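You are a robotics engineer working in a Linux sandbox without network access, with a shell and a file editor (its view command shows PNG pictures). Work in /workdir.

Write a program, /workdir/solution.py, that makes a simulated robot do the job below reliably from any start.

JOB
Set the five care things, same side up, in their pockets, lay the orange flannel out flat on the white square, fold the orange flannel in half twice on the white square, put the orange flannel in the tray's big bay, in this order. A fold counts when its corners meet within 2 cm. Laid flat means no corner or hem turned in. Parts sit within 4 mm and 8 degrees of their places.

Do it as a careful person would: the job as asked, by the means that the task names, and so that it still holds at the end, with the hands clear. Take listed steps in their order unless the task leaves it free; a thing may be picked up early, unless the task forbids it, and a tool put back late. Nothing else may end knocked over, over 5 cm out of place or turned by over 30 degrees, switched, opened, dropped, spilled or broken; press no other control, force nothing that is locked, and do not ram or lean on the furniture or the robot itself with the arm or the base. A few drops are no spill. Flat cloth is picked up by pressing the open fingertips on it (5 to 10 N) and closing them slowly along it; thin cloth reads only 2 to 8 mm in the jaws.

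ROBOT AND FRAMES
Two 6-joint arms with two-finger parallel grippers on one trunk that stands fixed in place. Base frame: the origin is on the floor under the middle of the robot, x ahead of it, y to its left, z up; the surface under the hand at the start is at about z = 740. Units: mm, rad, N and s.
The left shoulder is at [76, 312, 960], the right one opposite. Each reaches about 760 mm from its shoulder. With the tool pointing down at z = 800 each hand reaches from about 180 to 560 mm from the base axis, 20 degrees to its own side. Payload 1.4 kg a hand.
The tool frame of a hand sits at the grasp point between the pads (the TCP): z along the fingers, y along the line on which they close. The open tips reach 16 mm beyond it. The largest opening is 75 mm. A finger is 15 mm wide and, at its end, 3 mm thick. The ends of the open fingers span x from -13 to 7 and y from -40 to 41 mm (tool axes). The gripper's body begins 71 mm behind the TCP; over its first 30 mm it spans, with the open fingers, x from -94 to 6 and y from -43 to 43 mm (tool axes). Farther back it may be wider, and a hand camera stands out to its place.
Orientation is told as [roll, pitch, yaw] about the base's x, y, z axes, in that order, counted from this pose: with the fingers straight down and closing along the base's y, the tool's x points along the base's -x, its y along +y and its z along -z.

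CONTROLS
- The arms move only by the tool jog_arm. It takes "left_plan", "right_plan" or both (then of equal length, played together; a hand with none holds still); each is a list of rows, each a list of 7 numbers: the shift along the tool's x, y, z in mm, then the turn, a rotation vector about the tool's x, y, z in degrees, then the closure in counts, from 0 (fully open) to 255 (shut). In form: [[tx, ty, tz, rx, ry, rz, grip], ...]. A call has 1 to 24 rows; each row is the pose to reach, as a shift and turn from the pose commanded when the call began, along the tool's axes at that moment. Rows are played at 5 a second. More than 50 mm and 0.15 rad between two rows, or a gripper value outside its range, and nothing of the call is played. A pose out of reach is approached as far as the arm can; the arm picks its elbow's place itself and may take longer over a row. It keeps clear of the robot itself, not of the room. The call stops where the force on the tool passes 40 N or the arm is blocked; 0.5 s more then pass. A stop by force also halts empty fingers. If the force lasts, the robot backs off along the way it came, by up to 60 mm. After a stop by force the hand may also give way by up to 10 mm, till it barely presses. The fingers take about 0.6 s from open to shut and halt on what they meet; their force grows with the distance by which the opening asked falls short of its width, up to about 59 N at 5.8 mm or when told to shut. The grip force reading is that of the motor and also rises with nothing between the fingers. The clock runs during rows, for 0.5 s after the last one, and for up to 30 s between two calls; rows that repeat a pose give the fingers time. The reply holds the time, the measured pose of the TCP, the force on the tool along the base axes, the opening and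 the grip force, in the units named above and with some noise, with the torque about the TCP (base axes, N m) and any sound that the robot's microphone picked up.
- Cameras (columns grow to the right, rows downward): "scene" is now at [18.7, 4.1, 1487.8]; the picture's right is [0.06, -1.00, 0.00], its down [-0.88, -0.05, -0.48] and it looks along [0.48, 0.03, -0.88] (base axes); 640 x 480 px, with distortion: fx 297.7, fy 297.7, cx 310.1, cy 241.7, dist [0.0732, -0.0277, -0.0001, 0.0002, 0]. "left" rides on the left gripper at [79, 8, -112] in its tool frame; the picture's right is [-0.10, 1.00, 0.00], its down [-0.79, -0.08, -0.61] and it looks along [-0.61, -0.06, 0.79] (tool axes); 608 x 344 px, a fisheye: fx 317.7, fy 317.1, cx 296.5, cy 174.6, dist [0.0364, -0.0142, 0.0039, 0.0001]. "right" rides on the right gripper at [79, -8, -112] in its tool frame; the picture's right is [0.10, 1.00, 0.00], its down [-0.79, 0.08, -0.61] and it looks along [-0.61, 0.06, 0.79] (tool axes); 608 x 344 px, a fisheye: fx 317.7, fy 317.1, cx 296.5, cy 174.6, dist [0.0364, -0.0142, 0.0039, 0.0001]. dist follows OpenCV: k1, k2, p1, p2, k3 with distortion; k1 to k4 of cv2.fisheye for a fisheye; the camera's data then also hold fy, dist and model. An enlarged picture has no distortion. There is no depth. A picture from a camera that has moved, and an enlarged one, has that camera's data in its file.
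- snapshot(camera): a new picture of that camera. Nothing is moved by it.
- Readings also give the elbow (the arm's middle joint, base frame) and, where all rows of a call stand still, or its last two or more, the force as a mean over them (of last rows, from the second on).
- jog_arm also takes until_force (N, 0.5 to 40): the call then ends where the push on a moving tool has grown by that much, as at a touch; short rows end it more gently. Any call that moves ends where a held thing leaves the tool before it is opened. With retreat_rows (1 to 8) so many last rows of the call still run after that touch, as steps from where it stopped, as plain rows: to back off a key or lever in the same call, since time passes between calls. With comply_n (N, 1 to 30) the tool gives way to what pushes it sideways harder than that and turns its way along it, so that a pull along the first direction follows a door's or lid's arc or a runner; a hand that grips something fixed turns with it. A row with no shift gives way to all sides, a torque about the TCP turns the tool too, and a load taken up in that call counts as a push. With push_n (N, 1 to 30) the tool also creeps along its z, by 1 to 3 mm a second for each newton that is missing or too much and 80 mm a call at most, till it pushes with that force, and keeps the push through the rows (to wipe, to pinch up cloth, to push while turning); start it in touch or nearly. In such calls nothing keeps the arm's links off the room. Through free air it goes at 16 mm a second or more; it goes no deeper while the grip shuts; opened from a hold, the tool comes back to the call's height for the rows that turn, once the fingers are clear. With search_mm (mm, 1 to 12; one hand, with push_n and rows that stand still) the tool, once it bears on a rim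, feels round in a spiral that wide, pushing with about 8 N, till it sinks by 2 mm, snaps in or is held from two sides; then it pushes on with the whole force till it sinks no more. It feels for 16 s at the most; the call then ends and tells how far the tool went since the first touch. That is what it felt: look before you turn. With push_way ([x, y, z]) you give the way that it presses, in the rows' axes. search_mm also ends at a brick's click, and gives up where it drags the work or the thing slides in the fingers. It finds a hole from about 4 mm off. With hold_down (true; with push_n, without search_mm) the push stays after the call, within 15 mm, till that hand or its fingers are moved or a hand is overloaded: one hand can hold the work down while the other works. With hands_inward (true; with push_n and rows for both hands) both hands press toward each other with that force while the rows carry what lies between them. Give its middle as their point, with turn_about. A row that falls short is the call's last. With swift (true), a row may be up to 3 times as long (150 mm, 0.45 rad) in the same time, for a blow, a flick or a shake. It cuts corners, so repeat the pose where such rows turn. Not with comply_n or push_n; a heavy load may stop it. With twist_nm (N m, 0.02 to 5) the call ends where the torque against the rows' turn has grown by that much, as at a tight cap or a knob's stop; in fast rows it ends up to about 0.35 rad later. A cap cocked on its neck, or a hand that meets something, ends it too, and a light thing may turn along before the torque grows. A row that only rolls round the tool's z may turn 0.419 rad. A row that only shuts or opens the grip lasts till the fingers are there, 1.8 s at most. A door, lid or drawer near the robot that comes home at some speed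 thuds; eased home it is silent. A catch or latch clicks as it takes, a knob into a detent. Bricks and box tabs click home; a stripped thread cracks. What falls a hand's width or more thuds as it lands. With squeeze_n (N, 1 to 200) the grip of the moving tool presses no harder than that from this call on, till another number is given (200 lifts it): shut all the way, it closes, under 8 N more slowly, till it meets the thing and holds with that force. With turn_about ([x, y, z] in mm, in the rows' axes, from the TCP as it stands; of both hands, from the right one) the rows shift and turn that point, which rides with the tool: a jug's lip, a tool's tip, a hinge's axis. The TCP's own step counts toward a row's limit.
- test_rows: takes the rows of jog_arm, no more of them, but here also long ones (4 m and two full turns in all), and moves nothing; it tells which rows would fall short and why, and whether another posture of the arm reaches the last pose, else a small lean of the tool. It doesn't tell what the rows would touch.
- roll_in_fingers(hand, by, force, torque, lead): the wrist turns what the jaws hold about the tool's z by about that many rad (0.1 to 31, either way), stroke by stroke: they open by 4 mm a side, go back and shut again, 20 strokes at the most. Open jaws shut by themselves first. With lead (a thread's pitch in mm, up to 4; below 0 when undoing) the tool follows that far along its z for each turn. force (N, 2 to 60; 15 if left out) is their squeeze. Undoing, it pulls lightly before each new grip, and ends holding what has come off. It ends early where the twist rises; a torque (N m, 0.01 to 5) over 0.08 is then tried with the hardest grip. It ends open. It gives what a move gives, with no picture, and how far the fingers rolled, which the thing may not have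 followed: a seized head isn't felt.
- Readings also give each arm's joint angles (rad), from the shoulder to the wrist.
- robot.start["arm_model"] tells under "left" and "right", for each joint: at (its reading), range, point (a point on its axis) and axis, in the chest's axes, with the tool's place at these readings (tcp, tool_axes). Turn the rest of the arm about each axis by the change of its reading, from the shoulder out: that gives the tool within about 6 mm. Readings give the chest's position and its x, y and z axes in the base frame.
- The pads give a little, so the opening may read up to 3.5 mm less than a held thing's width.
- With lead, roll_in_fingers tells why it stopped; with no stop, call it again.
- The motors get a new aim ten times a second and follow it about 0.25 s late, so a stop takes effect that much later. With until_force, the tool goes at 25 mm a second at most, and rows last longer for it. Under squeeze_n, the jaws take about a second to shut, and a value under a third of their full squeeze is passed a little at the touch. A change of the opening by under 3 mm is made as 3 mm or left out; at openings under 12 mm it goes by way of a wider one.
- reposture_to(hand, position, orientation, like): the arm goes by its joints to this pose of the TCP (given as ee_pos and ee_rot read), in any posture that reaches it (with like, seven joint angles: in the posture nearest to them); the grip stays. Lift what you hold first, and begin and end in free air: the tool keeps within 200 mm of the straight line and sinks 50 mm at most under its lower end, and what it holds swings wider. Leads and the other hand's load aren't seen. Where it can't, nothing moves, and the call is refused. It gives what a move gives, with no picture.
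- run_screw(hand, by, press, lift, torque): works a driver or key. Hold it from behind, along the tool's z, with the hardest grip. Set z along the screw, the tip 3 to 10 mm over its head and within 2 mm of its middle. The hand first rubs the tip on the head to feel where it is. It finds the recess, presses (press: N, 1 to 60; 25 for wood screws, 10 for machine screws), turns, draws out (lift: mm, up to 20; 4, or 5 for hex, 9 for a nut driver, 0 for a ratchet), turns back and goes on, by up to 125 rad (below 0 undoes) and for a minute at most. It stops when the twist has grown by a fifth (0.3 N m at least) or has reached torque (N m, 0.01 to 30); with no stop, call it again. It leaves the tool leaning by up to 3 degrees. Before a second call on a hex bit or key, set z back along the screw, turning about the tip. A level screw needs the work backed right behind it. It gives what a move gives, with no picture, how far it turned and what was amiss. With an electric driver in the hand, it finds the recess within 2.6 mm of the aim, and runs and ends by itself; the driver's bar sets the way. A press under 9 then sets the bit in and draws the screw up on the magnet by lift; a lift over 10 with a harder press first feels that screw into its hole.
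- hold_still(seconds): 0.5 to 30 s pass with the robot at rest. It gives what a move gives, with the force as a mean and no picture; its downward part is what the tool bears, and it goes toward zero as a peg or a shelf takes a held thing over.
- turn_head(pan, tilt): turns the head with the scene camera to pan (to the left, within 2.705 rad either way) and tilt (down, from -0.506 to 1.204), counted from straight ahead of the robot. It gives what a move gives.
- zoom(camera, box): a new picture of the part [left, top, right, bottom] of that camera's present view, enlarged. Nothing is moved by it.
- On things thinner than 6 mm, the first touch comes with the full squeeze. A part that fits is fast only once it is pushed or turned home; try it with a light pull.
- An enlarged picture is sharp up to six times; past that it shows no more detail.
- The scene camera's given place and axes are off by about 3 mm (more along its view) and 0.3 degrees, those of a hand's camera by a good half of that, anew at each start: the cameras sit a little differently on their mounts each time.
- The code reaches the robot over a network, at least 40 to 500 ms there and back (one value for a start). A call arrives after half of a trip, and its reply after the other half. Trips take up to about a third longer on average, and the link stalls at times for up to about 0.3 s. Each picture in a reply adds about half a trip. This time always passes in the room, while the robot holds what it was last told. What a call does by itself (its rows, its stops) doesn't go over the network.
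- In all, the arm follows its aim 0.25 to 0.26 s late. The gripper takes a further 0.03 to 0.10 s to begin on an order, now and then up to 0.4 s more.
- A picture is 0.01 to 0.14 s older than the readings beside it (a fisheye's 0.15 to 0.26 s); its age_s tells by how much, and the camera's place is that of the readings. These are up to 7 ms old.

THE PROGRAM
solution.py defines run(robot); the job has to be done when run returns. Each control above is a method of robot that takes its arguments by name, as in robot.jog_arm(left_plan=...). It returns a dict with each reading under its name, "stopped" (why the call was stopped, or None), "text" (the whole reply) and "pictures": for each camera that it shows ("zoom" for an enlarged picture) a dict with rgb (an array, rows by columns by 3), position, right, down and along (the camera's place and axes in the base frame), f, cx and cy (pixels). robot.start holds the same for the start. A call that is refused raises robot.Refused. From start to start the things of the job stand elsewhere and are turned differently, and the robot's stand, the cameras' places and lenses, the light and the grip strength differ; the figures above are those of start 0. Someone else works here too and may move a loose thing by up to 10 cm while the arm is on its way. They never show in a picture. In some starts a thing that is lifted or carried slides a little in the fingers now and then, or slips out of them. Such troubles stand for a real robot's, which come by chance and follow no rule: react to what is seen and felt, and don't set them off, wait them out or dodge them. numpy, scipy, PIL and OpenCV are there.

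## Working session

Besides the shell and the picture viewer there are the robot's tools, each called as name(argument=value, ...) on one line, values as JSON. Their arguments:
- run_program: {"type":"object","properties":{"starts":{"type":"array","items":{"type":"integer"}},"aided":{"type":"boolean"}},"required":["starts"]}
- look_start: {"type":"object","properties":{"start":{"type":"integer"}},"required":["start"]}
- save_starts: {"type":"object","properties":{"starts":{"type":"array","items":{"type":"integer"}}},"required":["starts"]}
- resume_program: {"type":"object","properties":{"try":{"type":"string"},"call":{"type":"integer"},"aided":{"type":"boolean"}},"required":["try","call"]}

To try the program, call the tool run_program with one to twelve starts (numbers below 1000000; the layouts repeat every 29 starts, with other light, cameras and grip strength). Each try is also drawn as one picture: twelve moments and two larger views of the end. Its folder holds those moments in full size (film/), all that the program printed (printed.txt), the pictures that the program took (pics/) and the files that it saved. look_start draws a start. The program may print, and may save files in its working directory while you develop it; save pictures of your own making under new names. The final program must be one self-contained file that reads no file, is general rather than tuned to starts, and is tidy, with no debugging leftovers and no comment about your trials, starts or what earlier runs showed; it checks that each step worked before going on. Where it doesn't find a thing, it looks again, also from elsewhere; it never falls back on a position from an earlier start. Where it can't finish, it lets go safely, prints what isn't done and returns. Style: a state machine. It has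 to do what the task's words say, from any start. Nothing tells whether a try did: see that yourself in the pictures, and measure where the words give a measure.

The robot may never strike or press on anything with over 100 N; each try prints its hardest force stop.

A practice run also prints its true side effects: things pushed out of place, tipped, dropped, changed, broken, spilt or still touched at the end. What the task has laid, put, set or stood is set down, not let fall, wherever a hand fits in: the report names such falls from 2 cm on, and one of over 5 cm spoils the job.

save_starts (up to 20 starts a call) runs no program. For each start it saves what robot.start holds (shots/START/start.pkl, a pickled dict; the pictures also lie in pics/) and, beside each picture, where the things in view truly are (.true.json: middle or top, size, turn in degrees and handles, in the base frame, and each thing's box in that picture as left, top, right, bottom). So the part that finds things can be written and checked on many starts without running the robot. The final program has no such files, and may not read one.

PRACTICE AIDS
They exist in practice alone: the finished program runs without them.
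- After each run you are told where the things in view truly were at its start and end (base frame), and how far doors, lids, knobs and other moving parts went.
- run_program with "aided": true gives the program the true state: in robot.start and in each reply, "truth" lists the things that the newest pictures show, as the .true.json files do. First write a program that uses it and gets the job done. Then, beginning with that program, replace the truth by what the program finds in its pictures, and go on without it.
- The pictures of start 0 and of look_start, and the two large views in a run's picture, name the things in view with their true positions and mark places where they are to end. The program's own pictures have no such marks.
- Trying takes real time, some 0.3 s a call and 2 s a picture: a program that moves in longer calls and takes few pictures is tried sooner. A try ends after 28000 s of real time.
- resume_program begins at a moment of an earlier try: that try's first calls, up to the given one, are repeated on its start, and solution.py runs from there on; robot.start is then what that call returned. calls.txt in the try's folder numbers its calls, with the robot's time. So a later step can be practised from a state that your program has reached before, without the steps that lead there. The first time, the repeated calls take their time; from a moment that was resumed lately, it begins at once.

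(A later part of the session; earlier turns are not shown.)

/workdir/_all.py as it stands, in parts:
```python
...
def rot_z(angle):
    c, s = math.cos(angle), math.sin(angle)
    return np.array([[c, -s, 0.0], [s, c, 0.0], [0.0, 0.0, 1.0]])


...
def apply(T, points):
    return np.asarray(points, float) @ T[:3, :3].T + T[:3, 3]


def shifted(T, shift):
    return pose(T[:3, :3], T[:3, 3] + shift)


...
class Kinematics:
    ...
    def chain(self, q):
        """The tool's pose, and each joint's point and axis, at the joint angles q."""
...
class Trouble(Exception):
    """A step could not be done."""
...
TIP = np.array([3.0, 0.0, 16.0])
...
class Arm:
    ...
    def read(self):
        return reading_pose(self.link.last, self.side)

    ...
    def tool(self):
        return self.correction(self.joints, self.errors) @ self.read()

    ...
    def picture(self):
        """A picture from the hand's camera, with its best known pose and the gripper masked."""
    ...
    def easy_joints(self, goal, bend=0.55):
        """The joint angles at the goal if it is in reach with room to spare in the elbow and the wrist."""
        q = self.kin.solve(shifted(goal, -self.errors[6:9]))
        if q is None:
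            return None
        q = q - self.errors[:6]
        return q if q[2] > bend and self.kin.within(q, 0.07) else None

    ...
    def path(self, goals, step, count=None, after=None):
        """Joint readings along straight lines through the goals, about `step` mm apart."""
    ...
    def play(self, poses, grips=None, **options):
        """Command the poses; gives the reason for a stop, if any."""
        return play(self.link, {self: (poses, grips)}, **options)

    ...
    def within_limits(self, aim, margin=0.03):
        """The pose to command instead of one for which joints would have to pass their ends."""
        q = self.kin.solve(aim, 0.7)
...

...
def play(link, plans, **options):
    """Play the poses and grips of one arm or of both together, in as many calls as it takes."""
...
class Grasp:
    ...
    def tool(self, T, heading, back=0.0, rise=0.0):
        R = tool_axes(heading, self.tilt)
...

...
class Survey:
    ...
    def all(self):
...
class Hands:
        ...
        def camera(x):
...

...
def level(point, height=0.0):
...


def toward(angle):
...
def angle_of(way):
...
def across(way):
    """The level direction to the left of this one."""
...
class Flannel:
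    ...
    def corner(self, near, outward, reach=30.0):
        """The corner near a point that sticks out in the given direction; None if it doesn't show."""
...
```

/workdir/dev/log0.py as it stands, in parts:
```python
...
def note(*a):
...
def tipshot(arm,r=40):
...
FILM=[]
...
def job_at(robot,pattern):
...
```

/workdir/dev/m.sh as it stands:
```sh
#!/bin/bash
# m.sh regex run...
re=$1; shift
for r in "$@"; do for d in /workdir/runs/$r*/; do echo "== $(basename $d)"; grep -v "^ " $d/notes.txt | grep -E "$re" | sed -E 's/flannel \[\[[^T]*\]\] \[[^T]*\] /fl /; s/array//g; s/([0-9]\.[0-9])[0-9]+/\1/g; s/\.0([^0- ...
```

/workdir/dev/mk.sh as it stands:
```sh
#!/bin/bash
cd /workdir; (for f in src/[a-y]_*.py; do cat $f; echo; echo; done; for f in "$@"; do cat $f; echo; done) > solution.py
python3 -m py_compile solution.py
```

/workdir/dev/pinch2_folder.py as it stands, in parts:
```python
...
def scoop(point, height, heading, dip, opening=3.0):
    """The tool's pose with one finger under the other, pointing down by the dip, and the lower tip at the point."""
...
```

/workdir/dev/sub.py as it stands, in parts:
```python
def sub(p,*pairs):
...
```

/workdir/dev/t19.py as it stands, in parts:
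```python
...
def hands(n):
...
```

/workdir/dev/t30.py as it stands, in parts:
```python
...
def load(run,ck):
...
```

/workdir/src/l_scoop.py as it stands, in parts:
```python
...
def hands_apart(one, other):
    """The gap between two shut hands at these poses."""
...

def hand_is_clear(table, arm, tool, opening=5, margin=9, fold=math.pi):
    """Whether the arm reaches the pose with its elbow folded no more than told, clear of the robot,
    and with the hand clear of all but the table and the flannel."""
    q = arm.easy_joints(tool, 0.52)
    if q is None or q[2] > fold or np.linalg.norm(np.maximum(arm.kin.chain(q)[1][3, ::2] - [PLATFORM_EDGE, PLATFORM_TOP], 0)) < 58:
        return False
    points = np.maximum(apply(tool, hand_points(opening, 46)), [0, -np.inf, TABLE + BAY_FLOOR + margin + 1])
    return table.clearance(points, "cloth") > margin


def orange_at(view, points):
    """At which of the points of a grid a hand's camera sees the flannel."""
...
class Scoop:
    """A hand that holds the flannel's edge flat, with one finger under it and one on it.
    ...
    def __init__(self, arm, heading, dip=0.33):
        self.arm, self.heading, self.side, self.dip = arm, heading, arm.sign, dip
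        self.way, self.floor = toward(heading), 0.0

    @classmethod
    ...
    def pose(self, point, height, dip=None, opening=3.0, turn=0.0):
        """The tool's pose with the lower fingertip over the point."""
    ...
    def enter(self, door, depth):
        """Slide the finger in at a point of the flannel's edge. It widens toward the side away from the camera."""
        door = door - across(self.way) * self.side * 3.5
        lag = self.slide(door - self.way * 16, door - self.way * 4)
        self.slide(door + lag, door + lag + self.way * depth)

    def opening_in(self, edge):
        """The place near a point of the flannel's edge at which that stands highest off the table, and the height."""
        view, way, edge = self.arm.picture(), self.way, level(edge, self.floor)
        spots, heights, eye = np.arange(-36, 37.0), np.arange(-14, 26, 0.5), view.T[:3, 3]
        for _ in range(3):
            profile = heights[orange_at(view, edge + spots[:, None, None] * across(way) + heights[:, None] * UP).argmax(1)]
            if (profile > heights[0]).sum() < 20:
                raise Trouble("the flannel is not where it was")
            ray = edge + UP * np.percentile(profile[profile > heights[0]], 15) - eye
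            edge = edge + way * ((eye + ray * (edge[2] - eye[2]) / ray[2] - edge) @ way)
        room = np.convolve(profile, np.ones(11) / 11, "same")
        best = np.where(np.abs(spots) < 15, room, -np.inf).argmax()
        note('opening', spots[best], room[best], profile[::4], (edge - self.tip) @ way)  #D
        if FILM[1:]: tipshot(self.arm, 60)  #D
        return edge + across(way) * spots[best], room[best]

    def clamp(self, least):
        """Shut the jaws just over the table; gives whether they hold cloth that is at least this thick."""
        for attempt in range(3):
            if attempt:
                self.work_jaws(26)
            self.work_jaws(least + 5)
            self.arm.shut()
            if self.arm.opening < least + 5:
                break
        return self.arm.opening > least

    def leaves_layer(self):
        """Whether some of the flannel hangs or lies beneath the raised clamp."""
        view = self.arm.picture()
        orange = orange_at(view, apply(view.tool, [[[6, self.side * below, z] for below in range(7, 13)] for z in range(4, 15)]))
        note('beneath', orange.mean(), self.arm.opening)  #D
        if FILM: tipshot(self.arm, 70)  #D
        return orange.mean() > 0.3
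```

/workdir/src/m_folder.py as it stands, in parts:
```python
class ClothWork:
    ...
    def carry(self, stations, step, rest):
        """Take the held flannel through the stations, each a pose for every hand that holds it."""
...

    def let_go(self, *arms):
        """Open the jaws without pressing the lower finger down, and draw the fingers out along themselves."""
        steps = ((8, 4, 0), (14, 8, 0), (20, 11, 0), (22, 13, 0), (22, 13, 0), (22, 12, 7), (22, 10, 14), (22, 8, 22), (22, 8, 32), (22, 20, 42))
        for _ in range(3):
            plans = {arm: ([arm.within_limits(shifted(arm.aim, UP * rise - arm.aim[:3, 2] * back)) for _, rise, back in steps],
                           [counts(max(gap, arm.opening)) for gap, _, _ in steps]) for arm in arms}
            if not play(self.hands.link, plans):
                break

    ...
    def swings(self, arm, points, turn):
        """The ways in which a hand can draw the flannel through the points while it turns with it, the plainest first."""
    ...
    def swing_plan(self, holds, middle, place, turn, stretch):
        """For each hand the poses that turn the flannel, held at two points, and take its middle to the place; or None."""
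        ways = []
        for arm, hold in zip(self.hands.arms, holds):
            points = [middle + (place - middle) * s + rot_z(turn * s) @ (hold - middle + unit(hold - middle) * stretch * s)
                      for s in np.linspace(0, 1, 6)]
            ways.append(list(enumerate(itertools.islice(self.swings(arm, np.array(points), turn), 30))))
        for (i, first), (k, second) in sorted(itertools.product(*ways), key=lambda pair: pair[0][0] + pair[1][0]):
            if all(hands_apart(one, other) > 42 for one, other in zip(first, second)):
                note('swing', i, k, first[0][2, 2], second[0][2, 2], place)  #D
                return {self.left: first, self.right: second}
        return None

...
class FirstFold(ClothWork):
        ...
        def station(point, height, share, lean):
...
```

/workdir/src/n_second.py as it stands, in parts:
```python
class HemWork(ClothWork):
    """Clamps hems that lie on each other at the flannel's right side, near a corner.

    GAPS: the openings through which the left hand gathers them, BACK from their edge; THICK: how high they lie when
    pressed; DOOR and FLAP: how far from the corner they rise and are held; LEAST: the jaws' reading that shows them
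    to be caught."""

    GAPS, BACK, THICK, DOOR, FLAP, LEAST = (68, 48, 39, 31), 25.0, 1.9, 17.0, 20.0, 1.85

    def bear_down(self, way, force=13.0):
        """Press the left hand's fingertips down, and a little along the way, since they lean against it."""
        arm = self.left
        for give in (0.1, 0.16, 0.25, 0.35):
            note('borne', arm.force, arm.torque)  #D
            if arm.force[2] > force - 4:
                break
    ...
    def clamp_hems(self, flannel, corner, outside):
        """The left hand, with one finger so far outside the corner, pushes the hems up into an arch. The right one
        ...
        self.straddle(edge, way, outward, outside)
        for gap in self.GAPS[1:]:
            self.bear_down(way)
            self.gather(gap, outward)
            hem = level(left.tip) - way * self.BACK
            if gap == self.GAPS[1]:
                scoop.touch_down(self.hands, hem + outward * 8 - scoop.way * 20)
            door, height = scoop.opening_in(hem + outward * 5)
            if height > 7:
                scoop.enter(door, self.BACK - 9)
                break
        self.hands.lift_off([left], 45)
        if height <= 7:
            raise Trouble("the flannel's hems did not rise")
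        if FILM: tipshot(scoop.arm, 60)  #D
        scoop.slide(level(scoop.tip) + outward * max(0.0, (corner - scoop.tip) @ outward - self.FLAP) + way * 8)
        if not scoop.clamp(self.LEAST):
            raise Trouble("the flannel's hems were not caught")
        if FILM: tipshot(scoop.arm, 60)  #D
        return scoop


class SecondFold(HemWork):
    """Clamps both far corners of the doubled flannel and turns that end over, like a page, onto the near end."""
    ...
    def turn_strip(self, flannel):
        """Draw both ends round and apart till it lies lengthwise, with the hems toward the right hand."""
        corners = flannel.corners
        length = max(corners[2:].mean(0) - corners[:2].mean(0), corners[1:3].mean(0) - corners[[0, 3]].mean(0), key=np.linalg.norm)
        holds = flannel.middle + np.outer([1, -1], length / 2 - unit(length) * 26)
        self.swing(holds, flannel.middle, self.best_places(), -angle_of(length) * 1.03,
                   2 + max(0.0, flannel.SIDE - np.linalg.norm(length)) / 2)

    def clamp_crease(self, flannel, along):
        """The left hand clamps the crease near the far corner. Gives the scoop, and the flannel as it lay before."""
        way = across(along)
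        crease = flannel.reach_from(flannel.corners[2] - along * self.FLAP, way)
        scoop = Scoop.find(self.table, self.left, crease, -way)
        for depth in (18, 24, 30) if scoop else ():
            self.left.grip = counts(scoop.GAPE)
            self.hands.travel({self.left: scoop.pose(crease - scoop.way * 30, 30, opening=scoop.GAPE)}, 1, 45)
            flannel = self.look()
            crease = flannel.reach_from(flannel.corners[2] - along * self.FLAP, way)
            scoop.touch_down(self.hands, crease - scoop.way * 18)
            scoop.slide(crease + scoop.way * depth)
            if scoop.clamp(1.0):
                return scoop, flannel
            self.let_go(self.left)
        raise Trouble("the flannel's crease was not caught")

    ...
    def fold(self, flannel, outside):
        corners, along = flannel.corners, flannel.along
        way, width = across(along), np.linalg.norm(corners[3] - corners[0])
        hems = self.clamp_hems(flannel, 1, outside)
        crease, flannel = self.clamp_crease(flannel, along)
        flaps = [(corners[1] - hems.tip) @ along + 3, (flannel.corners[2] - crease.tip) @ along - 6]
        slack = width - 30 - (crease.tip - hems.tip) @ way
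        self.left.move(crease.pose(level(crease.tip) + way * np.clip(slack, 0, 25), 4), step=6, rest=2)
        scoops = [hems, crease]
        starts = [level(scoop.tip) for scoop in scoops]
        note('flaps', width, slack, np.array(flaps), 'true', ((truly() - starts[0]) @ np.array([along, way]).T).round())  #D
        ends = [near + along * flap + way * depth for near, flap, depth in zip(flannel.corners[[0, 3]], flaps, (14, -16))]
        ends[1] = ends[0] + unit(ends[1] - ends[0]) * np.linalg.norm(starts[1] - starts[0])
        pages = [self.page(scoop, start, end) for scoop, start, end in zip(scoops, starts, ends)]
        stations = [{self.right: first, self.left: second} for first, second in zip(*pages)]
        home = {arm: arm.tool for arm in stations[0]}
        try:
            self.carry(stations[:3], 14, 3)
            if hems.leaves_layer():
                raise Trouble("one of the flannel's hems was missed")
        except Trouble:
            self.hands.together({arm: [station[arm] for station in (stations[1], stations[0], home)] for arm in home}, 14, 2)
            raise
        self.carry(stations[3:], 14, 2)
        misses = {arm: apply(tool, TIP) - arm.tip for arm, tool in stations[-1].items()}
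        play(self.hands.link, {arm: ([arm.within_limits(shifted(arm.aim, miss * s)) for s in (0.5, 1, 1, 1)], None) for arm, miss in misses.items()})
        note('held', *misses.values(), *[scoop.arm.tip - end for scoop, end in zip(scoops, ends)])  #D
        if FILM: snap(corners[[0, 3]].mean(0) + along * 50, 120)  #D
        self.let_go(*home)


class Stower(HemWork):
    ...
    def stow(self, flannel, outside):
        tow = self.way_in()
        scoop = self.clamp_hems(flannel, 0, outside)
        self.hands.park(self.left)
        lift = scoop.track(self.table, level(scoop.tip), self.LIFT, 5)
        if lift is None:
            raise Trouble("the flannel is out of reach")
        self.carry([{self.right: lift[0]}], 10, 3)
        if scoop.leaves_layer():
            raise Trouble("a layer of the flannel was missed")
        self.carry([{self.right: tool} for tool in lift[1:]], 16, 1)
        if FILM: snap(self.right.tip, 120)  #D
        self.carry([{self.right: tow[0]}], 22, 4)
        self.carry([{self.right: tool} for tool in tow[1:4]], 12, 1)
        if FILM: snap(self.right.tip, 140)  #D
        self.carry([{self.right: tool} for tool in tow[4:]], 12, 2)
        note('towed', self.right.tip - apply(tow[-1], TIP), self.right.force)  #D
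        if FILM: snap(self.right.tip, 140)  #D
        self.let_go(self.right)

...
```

```bash
cd /workdir && dev/m.sh 'opening|gathered|shut|beneath' 145 146 147 | cut -c1-200; dev/m.sh 'opening' 141 | cut -c1-200
```

```text
== 145_start3
[9] gathered 44.2 [306,91.2,741] [-5.5,5.1,14.7]
[13] opening -1 0.9 [-0.5,-0.5,0,0,0,0.5,0.5,0.5,1,1,1,0.5,0.5,0.5,1,1,7,-14,-14] 19.5
[16] gathered 36.5 [312.2,90.2,741.2] [-3.5,2.2,7.6]
[17] opening 12 4.3 [0.5,0,0,0,0.5,0.5,0.5,1,1.5,2.5,3,4,4.5,4.5,4,3,4,-14,-14] 17.5
[20] gathered 30.4 [317.2,90.5,741.4] [-2.7,0.6,4.9]
[21] opening 12 8.3 [0.5,0,0,0,0,0.5,0.5,1,1.5,3,4,6,10,8.5,2.5,-14,-14,-14,22.5] 15.9
[37] shut right 3.7 47.8
[43] beneath 0 3.6
== 146_start3
[9] gathered 49.4 [298.4,92.6,741.6] [-2.4,3.3,8.4] stopped in row 4 (left hand): the force on the tool passed its limit at 40 N (the readings are from after the stop); t
[10] gathered 46.4 [300.2,91.9,742.7] [-1,0.8,1.6]
[14] opening -7 1 [-0.5,-0.5,0,0,0.5,0.5,1,1,1,1,1,1,1,1,1,1.5,6,-14,-14] 20.2
[15] gathered 36.5 [305.1,91.9,742.4] [-2.5,0.6,3.8]
[16] opening 0 2.1 [0,0,0,0,0.5,0.5,0.5,1,2,2.5,2,1.5,1,1,1.5,2,3,-14,23] 17.9
[17] gathered 29.3 [309.8,91.5,742.9] [-1.4,0.1,2.9]
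[18] opening -3 2.2 [0,0,0,0,0.5,0.5,1,1.5,2.5,2.5,1,-0.5,-0.5,0,0.5,2,-14,-14,22.5] 17.7
== 147_start3
[9] gathered 47.1 [310.6,87.1,741.7] [-0.7,-0.4,3.7]
[13] opening 14 10.5 [0,0,0,0,0.5,1,1.5,2,2.5,3.5,4.5,6.5,9.5,12.5,10.5,3.5,9.5,-14,-14] 17.4
[23] shut right 4 47.9
[29] beneath 0 4.0
== 141_start22
[383] opening -1 2.7 [-14,2,2,2,2,2.5,2.5,2.5,2.5,3,2.5,1.5,1,0.5,0.5,0.5,0,0,-0.5] 13.7
[385] opening -5 3.4 [-14,2.5,2.5,2.5,2.5,2.5,3,3,3.5,3.5,1.5,1,1,0.5,0.5,0,0,-0.5,-0.5] 13.0
[407] opening -7 8.1 [-14,-14,1.5,2,3,4,6.5,9.5,8,4.5,3,2,1,0.5,0.5,0,-0.5,-0.5,-1] 16.3
== 141_start3
[357] opening -1 3.2 [-14,-14,1,1,1,1.5,1.5,2,2.5,3.5,4.5,5.5,3.5,1.5,0.5,0,-0.5,-0.5,-1] 13.4
[359] opening -1 3.8 [-14,-14,2,2,2,2,2,2.5,3,4,5.5,5.5,3,1.5,0.5,0,0,-0.5,-0.5] 12.6
[381] opening -1 4.2 [-14,-14,0.5,0.5,1,1,1.5,2,2.5,4.5,7.5,11,9.5,3,1,0,-0.5,-0.5,-1] 18.7
[383] opening -1 3.4 [-14,-14,0.5,0.5,1,1.5,1.5,1.5,2.5,3.5,5.5,10,3.5,1,0.5,0,0,-0.5,-1] 17.6
[405] opening -1 6.2 [-14,1,1.5,2,2,2.5,3,3.5,4.5,6.5,9.5,10.5,3,1,0.5,0.5,0,0,-0.5] 13.5
```

```bash
cd /workdir && cat > /tmp/e.py <<'E'
exec(open('/workdir/dev/sub.py').read())
sub('src/l_scoop.py',
('''def hand_is_clear(''','''def arm_line(arm, tool):
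    """Points along the middle of the arm's two long links, when the hand is at a pose within its reach."""
    shoulder, elbow, wrist = arm.kin.chain(arm.easy_joints(tool, 0.0))[1][1:4]
    return np.vstack([np.linspace(shoulder, elbow, 8), np.linspace(elbow, wrist, 12)])


def hand_is_clear('''),
('''        self.way, self.floor = toward(heading), 0.0
''','''        self.way, self.floor, self.place = toward(heading), 0.0, None
'''),
('''        """Slide the finger in at a point of the flannel's edge. It widens toward the side away from the camera."""
        door = door - across(self.way) * self.side * 3.5
''','''        """Slide the finger in at a point of the flannel's edge."""
'''),
('''        """The place near a point of the flannel's edge at which that stands highest off the table, and the height."""
''','''        """The place near a point of the flannel's edge at which the finger has most room beneath it, and the height
        there. The finger widens toward the side away from the camera, where it must not meet the flannel's corner."""
'''),
('''        spots, heights, eye = np.arange(-36, 37.0), np.arange(-14, 26, 0.5), view.T[:3, 3]
''','''        spots, heights, eye = np.arange(-36, 37.0) * -self.side, np.arange(-14, 26, 0.5), view.T[:3, 3]
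'''),
('''        room = np.convolve(profile, np.ones(11) / 11, "same")
        best = np.where(np.abs(spots) < 15, room, -np.inf).argmax()
''','''        room = np.convolve(np.minimum(profile, 10), np.ones(13) / 13, "same")
        inside = ndimage.minimum_filter1d(profile, 21, origin=5) > heights[0]
        best = np.where(inside & (np.abs(spots) < 20), room, -np.inf).argmax()
'''),
('''        return self.arm.opening > least

    def leaves_layer(self):
        """Whether some of the flannel hangs or lies beneath the raised clamp."""
        view = self.arm.picture()
        orange = orange_at(view, apply(view.tool, [[[6, self.side * below, z] for below in range(7, 13)] for z in range(4, 15)]))
        note('beneath', orange.mean(), self.arm.opening)  #D
        if FILM: tipshot(self.arm, 70)  #D
        return orange.mean() > 0.3
''','''        self.place = level(self.tip)
        return self.arm.opening > least

    def leaves_layer(self):
        """Whether some of the flannel still lies on the table where the clamp has been raised from it."""
        ahead, aside = np.arange(0, 32.0, 2)[:, None, None], np.arange(-2, 18.0, 2)[:, None]
        orange = orange_at(self.arm.picture(), self.place + ahead * self.way - aside * self.side * across(self.way))
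        note('beneath', orange.mean(), self.arm.opening)  #D
        if FILM: tipshot(self.arm, 70)  #D
        return orange.mean() > 0.15
'''))
sub('src/m_folder.py',
('''            ways.append(list(enumerate(itertools.islice(self.swings(arm, np.array(points), turn), 30))))
        for (i, first), (k, second) in sorted(itertools.product(*ways), key=lambda pair: pair[0][0] + pair[1][0]):
            if all(hands_apart(one, other) > 42 for one, other in zip(first, second)):
''','''            ways.append([(rank, tools, np.array([arm_line(arm, tool) for tool in tools]))
                         for rank, tools in enumerate(self.swings(arm, np.array(points), turn))])
        for (i, first, one), (k, second, other) in sorted(itertools.product(*ways), key=lambda pair: pair[0][0] + pair[1][0]):
            if np.linalg.norm(one[:, None] - other[:, :, None], axis=-1).min() > 98 and min(map(hands_apart, first, second)) > 42:
'''),
('''    def let_go(self, *arms):''','''    def make_up_lag(self, station):
        """Make up for what the hands have stayed behind the last station."""
        misses = {arm: apply(tool, TIP) - arm.tip for arm, tool in station.items()}
        note('held', *misses.values())  #D
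        play(self.hands.link, {arm: ([arm.within_limits(shifted(arm.aim, miss * s)) for s in (0.5, 1, 1, 1)], None)
                               for arm, miss in misses.items()})

    def let_go(self, *arms):'''))
sub('src/n_second.py',
('''            if height > 7:
''','''            if height > 6.5:
'''),
('''        if height <= 7:''','''        if height <= 6.5:'''),
('''- self.FLAP) + way * 8)''','''- self.FLAP) + way * 15)'''),
('''-angle_of(length) * 1.03,''','''-angle_of(length) * 1.07,'''),
('''        hems = self.clamp_hems(flannel, 1, outside)
''','''        hems = self.clamp_hems(flannel, 1, outside)
        self.try_lifting(hems, way - along)
'''),
('''    def clamp_crease(''','''    def try_lifting(self, scoop, inward):
        """Raise the clamped hems for a look beneath them, and set them down again."""
        self.carry([{scoop.arm: scoop.pose(scoop.place + inward * 7, 36)}], 10, 2)
        missed = scoop.leaves_layer()
        self.carry([{scoop.arm: scoop.pose(scoop.place, 3)}], 10, 2)
        if missed:
            raise Trouble("one of the flannel's hems was missed")

    def clamp_crease('''),
('''slack = width - 30 -''','''slack = width - 37 -'''),
('''flaps, (14, -16))]''','''flaps, (21, -16))]'''),
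('''        misses = {arm: apply(tool, TIP) - arm.tip for arm, tool in stations[-1].items()}
        play(self.hands.link, {arm: ([arm.within_limits(shifted(arm.aim, miss * s)) for s in (0.5, 1, 1, 1)], None) for arm, miss in misses.items()})
        note('held', *misses.values(), *[scoop.arm.tip - end for scoop, end in zip(scoops, ends)])  #D
''','''        self.make_up_lag(stations[-1])
'''),
('''        note('towed', self.right.tip''','''        self.make_up_lag({self.right: tow[-1]})
        note('towed', self.right.tip'''),
('''1.9, 17.0, 20.0, 1.85''','''1.9, 17.0, 20.0, 1.5'''))
E
python3 /tmp/e.py && cat > dev/c3.py <<'E'
@guarded
def run(robot):
    j=job_at(robot,'148_start128/ck_fold_again.pkl'); FILM.extend([1,1,1]); STOP.append('look')
    j.run(j.examine)
E
dev/mk.sh dev/log0.py src/z_main.py dev/main.py && cat > dev/t32.py <<'E'
from t30 import *
import time
for run,ck,c0,c in (('148_start128','148_start128/ck_stow.pkl',392,403),('141_start3','141_start3/ck_spin.pkl',412,426),('141_start22','141_start22/ck_spin.pkl',414,425),
        ('148_start128','148_start128/ck_stow.pkl',436,440),('148_start128','148_start128/ck_stow.pkl',490,494)):
    j,goto,LG=load(run,ck); a=j.hands.right; goto(c0); s=Scoop(a,angle_of(a.tool[:3,2])); s.place=level(s.tip); goto(c); print(s.leaves_layer(),NOTES[-1])
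for run,ck,cl,c in (('148_start128','148_start128/ck_stow.pkl',382,386),('148_start128','148_start128/ck_stow.pkl',426,430),('148_start128','148_start128/ck_stow.pkl',454,458),('148_start128','148_start128/ck_stow.pkl',480,484)):
    j,goto,LG=load(run,ck); a=j.hands.right; goto(c); s=Scoop(a,angle_of(a.tool[:3,2])); s.floor=5.36; out=-across(s.way)*(1 if c==386 else -1)
    s.opening_in(level(j.hands.left.tip)-s.way*25+out*5); print(NOTES[-1])
j,goto,LG=load('148_start128','148_start128/ck_fold_again.pkl'); f=SecondFold(j.hands,j.head)
f.draw_along=lambda ways,force: print([ (a.side,np.round(w[-1][:3,3]),np.round(w[-1][:3,2],2)) for a,w in ways.items()])
class F: SIDE=252
for mx,my,yaw in ((375,94,0),(375,134,0),(375,166,0.05),(375,166,-0.1),(395,130,0.1),(360,94,-.1)):
    F.corners=np.array([level([mx,my])+rot_z(yaw)@[x,y,0] for x,y in((-62,-126),(62,-126),(62,126),(-62,126))]); F.middle=F.corners.mean(0)
    t=time.time(); f.turn_strip(F); print(NOTES[-1],time.time()-t)
E
cd dev && python3 t32.py
```

```text
True [0] beneath 0.22 1.7
False [0] beneath 0.0 2.5
False [0] beneath 0.0 2.4
False [0] beneath 0.0 3.4
False [0] beneath 0.0 3.4
[0] opening 3.0 7.96 [-14.0, -14.0, -14.0, -14.0, -14.0, -14.0, 8.0, 7.0, 8.5, 10.0, 7.5, 5.5, 4.5, 2.5, 1.5, 0.5, 0.0, -0.5, -1.0] 12.62
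[0] opening 18.0 8.69 [-0.5, 0.0, 0.0, 0.0, 0.5, 0.5, 0.5, 0.5, 0.5, 0.5, 1.5, 3.0, 6.5, 11.5, 10.0, 6.0, 5.5, -14.0, -14.0] 17.77
[0] opening 19.0 7.46 [-1.0, -1.0, -0.5, 0.0, 0.5, 1.0, 1.5, 2.0, 3.0, 3.5, 4.5, 5.5, 6.0, 6.5, 8.5, 7.5, 5.5, -14.0, -14.0] 18.35
[0] opening 19.0 9.08 [-1.0, -0.5, 0.0, 0.5, 1.0, 1.5, 2.0, 2.5, 3.5, 4.0, 4.5, 5.0, 6.0, 8.0, 12.0, 11.0, 7.5, -14.0, -14.0] 17.78
[('left', array([494., 111., 756.]), array([ 0.05, -0.08, -1.  ])), ('right', array([289., 133., 756.]), array([ 0.21,  0.2 , -0.96]))]
[0] swing 3 15 -1.0 -0.96 [392.0, 123.02, 740.0] 0.711392879486084
[('left', array([494., 111., 756.]), array([ 0.06, -0.08, -1.  ])), ('right', array([289., 133., 756.]), array([ 0.21,  0.21, -0.96]))]
[0] swing 3 15 -1.0 -0.96 [392.0, 123.02, 740.0] 0.7407145500183105
[('left', array([494., 110., 756.]), array([ 0.06, -0.08, -1.  ])), ('right', array([289., 133., 756.]), array([ 0.21,  0.21, -0.96]))]
[0] swing 3 11 -1.0 -0.96 [392.0, 123.02, 740.0] 0.7239577770233154
[('left', array([495., 110., 756.]), array([ 0.,  0., -1.])), ('right', array([288., 131., 756.]), array([ 0.25,  0.3 , -0.92]))]
[0] swing 0 18 -1.0 -0.92 [392.0, 123.02, 740.0] 0.7594382762908936
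[('left', array([495., 109., 756.]), array([ 0.,  0., -1.])), ('right', array([289., 132., 756.]), array([ 0.22,  0.32, -0.92]))]
[0] swing 0 16 -1.0 -0.92 [392.0, 123.02, 740.0] 0.7266168594360352
[('left', array([494., 111., 756.]), array([ 0.06, -0.08, -1.  ])), ('right', array([289., 132., 756.]), array([ 0.2 ,  0.22, -0.96]))]
[0] swing 3 15 -1.0 -0.96 [392.0, 123.02, 740.0] 0.7231581211090088
```

```bash
cd /workdir && sed -i 's/np.arange(0, 32.0, 2)\[:, None, None\]/np.arange(2, 37.0, 2)[:, None, None]/' src/l_scoop.py && dev/mk.sh dev/log0.py src/z_main.py dev/c3.py
```

```text
(no output)
```

resume_program(try="148_start128", call=348, aided=true)

```text
start 128: the program ran to its end; ended at 1061 s after 178 calls; force stops 0; side effects: none; picture: runs/149_start128/film.png
truly, at the start (base frame, mm): wooden care tray middle [518.0, -250.0, 751.0], turned 177.0 degrees; small wax tin middle [393.0, 280.0, 753.0], turned 63.0 degrees; crepe eraser middle [471.0, -457.0, 754.0], turned 101.0 degrees; small wax tin middle [542.0, -612.0, 753.0], turned -161.0 degrees; cream jar middle [553.0, 346.0, 764.0], turned -87.0 degrees; welt brush middle [436.0, 405.0, 758.0], turned -51.0 degrees; orange flannel middle [541.0, 85.0, 749.0], its own corners [[448.0, -1.0, 741.0], [583.0, -70.0, 743.0], [638.0, 172.0, 741.0], [496.0, 236.0, 741.0]], 57% lying open; white square top [397.0, 80.0, 740.0], turned -90.0 degrees; tray's big bay top [584.0, -253.0, 745.0], turned 177.0 degrees
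truly, at the end (base frame, mm): wooden care tray middle [518.0, -250.0, 751.0], turned 177.0 degrees; small wax tin middle [454.0, -179.0, 762.0], turned -22.0 degrees; crepe eraser middle [383.0, -312.0, 763.0], turned 177.0 degrees; small wax tin middle [450.0, -317.0, 762.0], turned -135.0 degrees; cream jar middle [452.0, -248.0, 773.0], turned 172.0 degrees; welt brush middle [387.0, -209.0, 767.0], turned -3.0 degrees; orange flannel middle [591.0, -260.0, 752.0], its own corners [[533.0, -205.0, 750.0], [531.0, -195.0, 750.0], [533.0, -200.0, 753.0], [543.0, -211.0, 767.0]], 27% lying open; white square top [397.0, 80.0, 740.0], turned -90.0 degrees; tray's big bay top [584.0, -253.0, 745.0], turned 177.0 degrees
Trouble: the flannel's hems did not rise.
EXC
```

```bash
cd /workdir; dev/m.sh 'STATE|TROUBLE|STUCK|flannel|opening|gathered|uneven|flaps|held|towed|out of|Error|beneath|shut|swing|slid' 149
```

```text
== 149_start128
[0] STATE examine 743.0
[2] fl 177 TRUE1 gaps [-3,-5] [1,-4] at [[444,-32,741],[438,225,741]]
[2] STATE fold_again 743.0
[2] swing 0 18 -1 -0.9 [392,123,740]
[9] STATE examine 772.9
[16] fl 179 TRUE1 gaps [-4,2] [-5,-2] at [[271,64,741],[530,61,741]]
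[16] STATE fold_again 786.4
[27] gathered 46.4 [494,81.1,740.4] [2.4,2.7,9.6]
[31] opening 2 6.3 [-14,-14,-14,-14,-14,-14,4,4.5,6.5,8.5,5.5,3.5,3,2,1,0.5,0,0,-0.5] 17.5
[35] gathered 37.4 [490.6,81.2,740.3] [2.5,1.7,9.9]
[36] opening 4 4.2 [-14,-14,-14,-14,-14,-14,-14,3,4.5,6,4,3,3,1.5,1,0.5,0,0,-0.5] 16.3
[39] gathered 31.3 [488.5,81.2,740.2] [1.9,1.5,8]
[40] opening 8 3.5 [-14,-14,-14,-14,-14,-14,-14,-14,4.5,7.5,4,3.5,3,1,0.5,0,0,0,-0.5] 15.2
[43] TROUBLE the flannel's hems did not rise
[43] STATE recover 829.7
[44] STATE examine 832.5
[50] fl 179 TRUE1 gaps [-4,2] [-2,-2] at [[280,60,741],[536,62,741]]
[50] STATE fold_again 845.7
[61] gathered 47.2 [497.1,82.2,739.9] [3.5,1.6,9.7]
[65] opening 2 4.7 [-14,-14,-14,-14,-14,-14,5,5,6,6,4,3,3,2,1,0.5,0,-0.5,-0.5] 17.0
[70] gathered 38 [493.3,82,739.7] [1.5,2.4,8.1]
[71] opening 5 3.7 [-14,-14,-14,-14,-14,-14,-14,5,6.5,5,3.5,3,2.5,1,0.5,0,0,-0.5,-0.5] 15.8
[75] gathered 29 [489.4,81.9,739.6] [2.8,2,9.6]
[76] opening 14 7.4 [-14,-14,-14,-14,-14,-14,-14,-14,-14,5,9.5,13,15.5,6,2.5,1,0.5,0,-0.5] 14.5
[79] slid 5.1 0.1 -4.9 [-0,-3,3.3]
[82] slid 5.1 -0.1 -1.6 [-1.5,-2.3,3.1]
[88] slid 5.1 -0.8 8.9 [-8.5,-6.7,3.6]
[92] shut right 2.5 56.5
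[96] beneath 0.1 2.5
[102] fl 176 TRUE1 gaps [-3,2] [11,-22] at [[291,55,741],[525,91,742]]
[105] slid -1.9 -0.4 -1.1 [1.9,2.6,2.5]
[109] shut left 2.5 60.1
[110] flaps 124.3 1.7 [31.5,15.3] true [[-211,-31],[-214,-29],[34,-17],[23,5]]
[112] beneath 0 2.3
[116] held [2.2,-3.4,-0.2] [4,5.4,-2.7]
[119] STATE examine 955.5
[127] fl 124 TRUE2 max 32 rel [-4,2] [6,4] [13,25] at [289,56,741]
[127] STATE stow 972.7
[135] gathered 46.8 [324,77,741.3] [-0.2,0.8,5.8]
[139] opening 18 8.7 [0,0,0,0,0,0,0.5,1,1,1,2,3.5,6.5,10.5,10,6.5,4,-14,-14] 17.3
[142] slid 5.6 0.1 -0.8 [0.2,-1.6,1.7]
[145] slid 5.6 -0.2 0 [0.3,-3.2,3.4]
[151] slid 5.6 0.3 -0.8 [1.3,-4.9,4]
[155] shut right 4 60
[161] beneath 0 4.0
[170] held [-16.4,0,-6.6]
[171] towed [11.5,0.8,4.9] [3.5,-0.3,5.2]
[173] STATE examine 1054.3
[177] fl 123 TRUE2 max 26 rel [-2,10] [0,5] [10,-6] at [533,-205,750]
[177] STATE check_bay 1059.6
[178] out of bay [0,0,0]
[178] STATE look 1059.6
```

```bash
cd /workdir && python3 dev/pp.py 149 5 390 33 38 42 67 73 78 81 84 87 90 94 98 102 114 118 127 141 157 163 177
```

```text
(no output)
```

View /workdir/v/o.png

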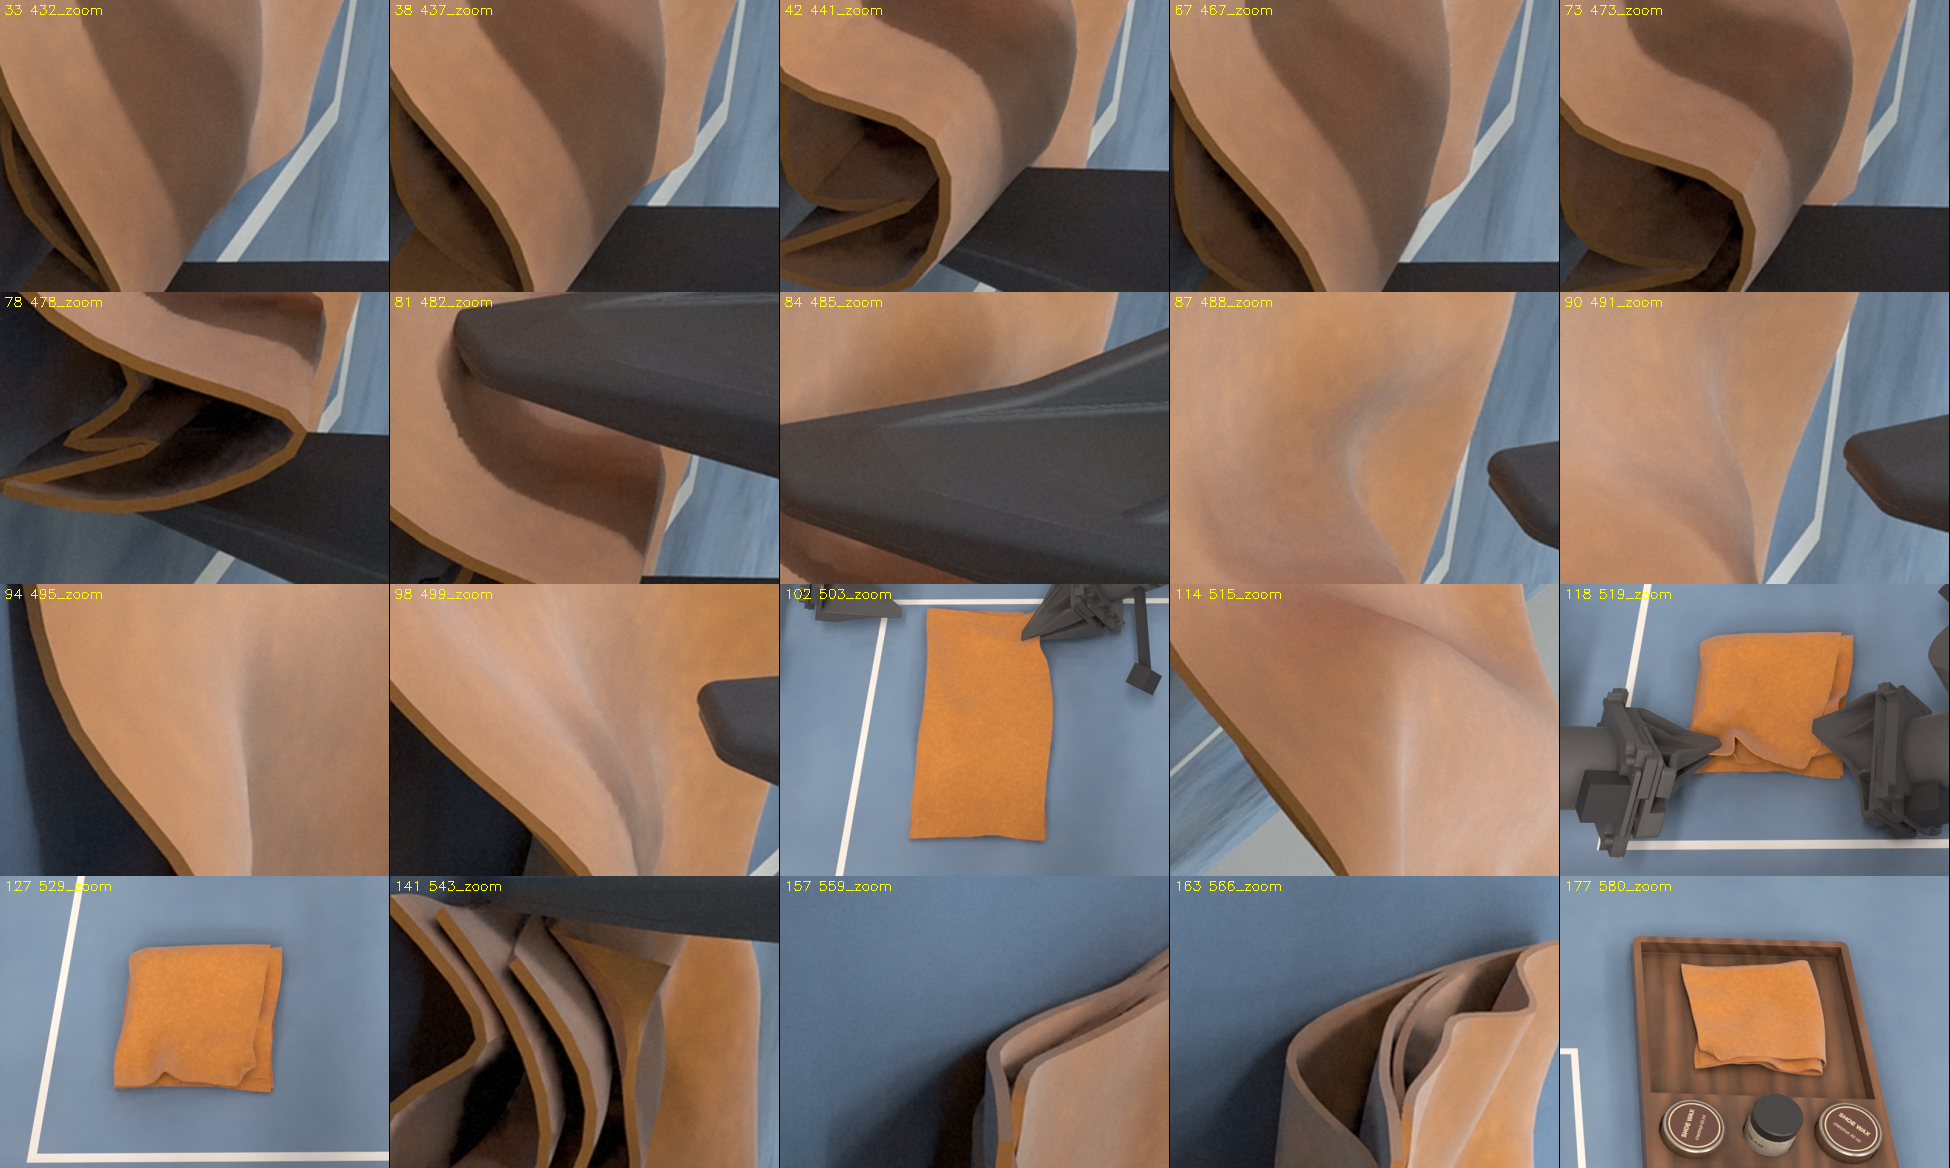

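```bash
cd /workdir && dev/m.sh 'STATE (fold_ag|spin)|TROUBLE|TRUE|opening|gathered|flaps|held|beneath|slid|borne|pressed' 141_start3 141_start22 | awk '/==/{p=0;print} /STATE fold_again/{p=1} /STATE spin/{p=0} p' ; sed -n '/def gather/,/def clamp_crease/p' dev/n_141.py | head -70
```

```text
== 141_start3
[330] STATE fold_again 665.4
[334] pressed (([-0.8,0.2,1.7]),([-0.4,-0.1,4.4])) (([-0.9,0.4 ,2.4]),([-1.4,-0.8,4.5 ]))
[344] fl 180 TRUE1 gaps [-6,0] [-6,-2] at [[258,75,741],[511,107,741]]
[344] STATE fold_again 705.6
[349] pressed (([ 0.9,-0.7,3.6]),([-1,0.7,3.3]))
[355] pressed (([-0.8,0.9,3.2]),([-2.5,-1.5,2.8]))
[357] opening -1 3.2 [-14,-14,1,1,1,1.5,1.5,2,2.5,3.5,4.5,5.5,3.5,1.5,0.5,0,-0.5,-0.5,-1] 13.4
[359] opening -1 3.8 [-14,-14,2,2,2,2,2,2.5,3,4,5.5,5.5,3,1.5,0.5,0,0,-0.5,-0.5] 12.6
[361] TROUBLE the flannel's hems did not rise
[368] fl 178 TRUE1 gaps [-4,0] [-2,-2] at [[268,73,741],[514,104,741]]
[368] STATE fold_again 757.2
[373] pressed (([ 1.3,-1.3,3]),([-1.1 ,0.1,2.4]))
[379] pressed (([-1.2,-0.1,3.2]),([-2.3,-1.7,2.7]))
[381] opening -1 4.2 [-14,-14,0.5,0.5,1,1,1.5,2,2.5,4.5,7.5,11,9.5,3,1,0,-0.5,-0.5,-1] 18.7
[383] opening -1 3.4 [-14,-14,0.5,0.5,1,1.5,1.5,1.5,2.5,3.5,5.5,10,3.5,1,0.5,0,0,-0.5,-1] 17.6
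[385] TROUBLE the flannel's hems did not rise
[392] fl 178 TRUE1 gaps [-1,-1] [1,0] at [[276,72,741],[522,101,741]]
[392] STATE fold_again 813.8
[397] pressed (([ 1.3,-1.4,2.5]),([-0.7,0.5,2.2]))
[403] pressed (([-0.9,-0.2,2.9]),([-2.3,-1.5,2.6]))
[405] opening -1 6.2 [-14,1,1.5,2,2,2.5,3,3.5,4.5,6.5,9.5,10.5,3,1,0.5,0.5,0,0,-0.5] 13.5
[406] slid 2.8 -2.3 -0.5 [-0.8,-3.8,4.3]
[407] slid 2.8 -2.2 -1.1 [0,-3.5,3.8]
[410] slid 2.8 0.3 2.2 [-5.7,-3.3,3.5]
[415] fl 177 TRUE1 gaps [2,-3] [3,2] at [[281,71,741],[529,106,755]]
[417] pressed (([ 1.1,-0.3,1.4]),([-2.9,-0.3,2.7]))
[418] slid 1 0.2 3.2 [0.1,3.2,2.7]
[424] flaps 125.4 11.2 [23.7,11.7] true [[-221,-21],[-220,-24],[32,-13],[29,-14]]
[426] beneath 0 2.5
[429] held [0.1,-2.8,0.4] [-3.7,7.2,-3.1] [1.2,1.7,12.6] [3.2,-2.6,12.1]
[438] fl 126 TRUE2 max 8 rel [1,-3] [-2,1] [-4,2] at [278,65,741]
== 141_start22
[356] STATE fold_again 667.1
[360] pressed (([-0.6,-0,-0.4]),([-0.5,0,4.1 ])) (([-0.7,-0.2,1.1]),([-1.8,-1.4 ,4.4]))
[370] fl 180 TRUE1 gaps [-2,0] [-3,1] at [[259,45,741],[516,79,741]]
[370] STATE fold_again 705.5
[375] pressed (([ 0.6 ,-1.4,1.8]),([-2.1 ,0.7,2.8]))
[381] pressed (([-1.4 ,0.2,1.4]),([-2.7,-1.3,2.5]))
[383] opening -1 2.7 [-14,2,2,2,2,2.5,2.5,2.5,2.5,3,2.5,1.5,1,0.5,0.5,0.5,0,0,-0.5] 13.7
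[385] opening -5 3.4 [-14,2.5,2.5,2.5,2.5,2.5,3,3,3.5,3.5,1.5,1,1,0.5,0.5,0,0,-0.5,-0.5] 13.0
[387] TROUBLE the flannel's hems did not rise
[394] fl 178 TRUE1 gaps [-1,-1] [2,2] at [[273,43,741],[520,75,741]]
[394] STATE fold_again 753.4
[399] pressed (([ 0.5,-2.1,1.8]),([-1,0.4,2.7]))
[405] pressed (([-0.3,-0.1 ,1.4]),([-2.9,-1.3,2.7]))
[407] opening -7 8.1 [-14,-14,1.5,2,3,4,6.5,9.5,8,4.5,3,2,1,0.5,0.5,0,-0.5,-0.5,-1] 16.3
[408] slid 1.1 -2.3 -0 [-0.2,-2.3,2.7]
[409] slid 1.1 -1.4 -1.2 [-2.5,-4.1,3.6]
[412] slid 1.1 -1.8 1.1 [-4.3,-3.4,3.8]
[417] fl 177 TRUE1 gaps [2,-1] [1,0] at [[278,42,741],[529,79,751]]
[419] pressed (([ 2.6,-0.9,-0.8]),([-2.9,-0.3 ,3.1 ]))
[420] slid -1.2 -0.2 -0 [0.5,3.6,3.4]
[423] flaps 125.4 6.7 [22.1,14.1] true [[-228,-22],[-226,-23],[27,-18],[26,-18]]
[425] beneath 0 2.4
[428] held [1.3,-1.7,3.9] [-3.7,9.3,-5.7] [0.8,2.2,11.2] [3.3,-5.5,11.9]
[437] fl 126 TRUE2 max 14 rel [0,-1] [-11,5] [-10,9] at [275,43,741]
```

```bash
cd /workdir && python3 - <<'E'
import sys; sys.path.insert(0,'dev')
from t30 import *
j,goto,LG=load('149_start128','149_start128/ck_stow.pkl'); a=j.hands.right; ims=[]
for c in (31,36,40,65,76,80,83,86,89,93,97,113):
    goto(c); v=a.picture(); ims.append(np.clip(255*(cv2.resize(v.rgb[70:220,150:350],(480,360),interpolation=cv2.INTER_CUBIC)/255.)**.7,0,255).astype(np.uint8)[...,::-1].copy()); cv2.putText(ims[-1],str(c),(4,16),0,.6,(0,255,255),2)
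cv2.imwrite('v/o.png',np.vstack([np.hstack(ims[i:i+4]) for i in (0,4,8)]))
E
```

```text
(no output)
```

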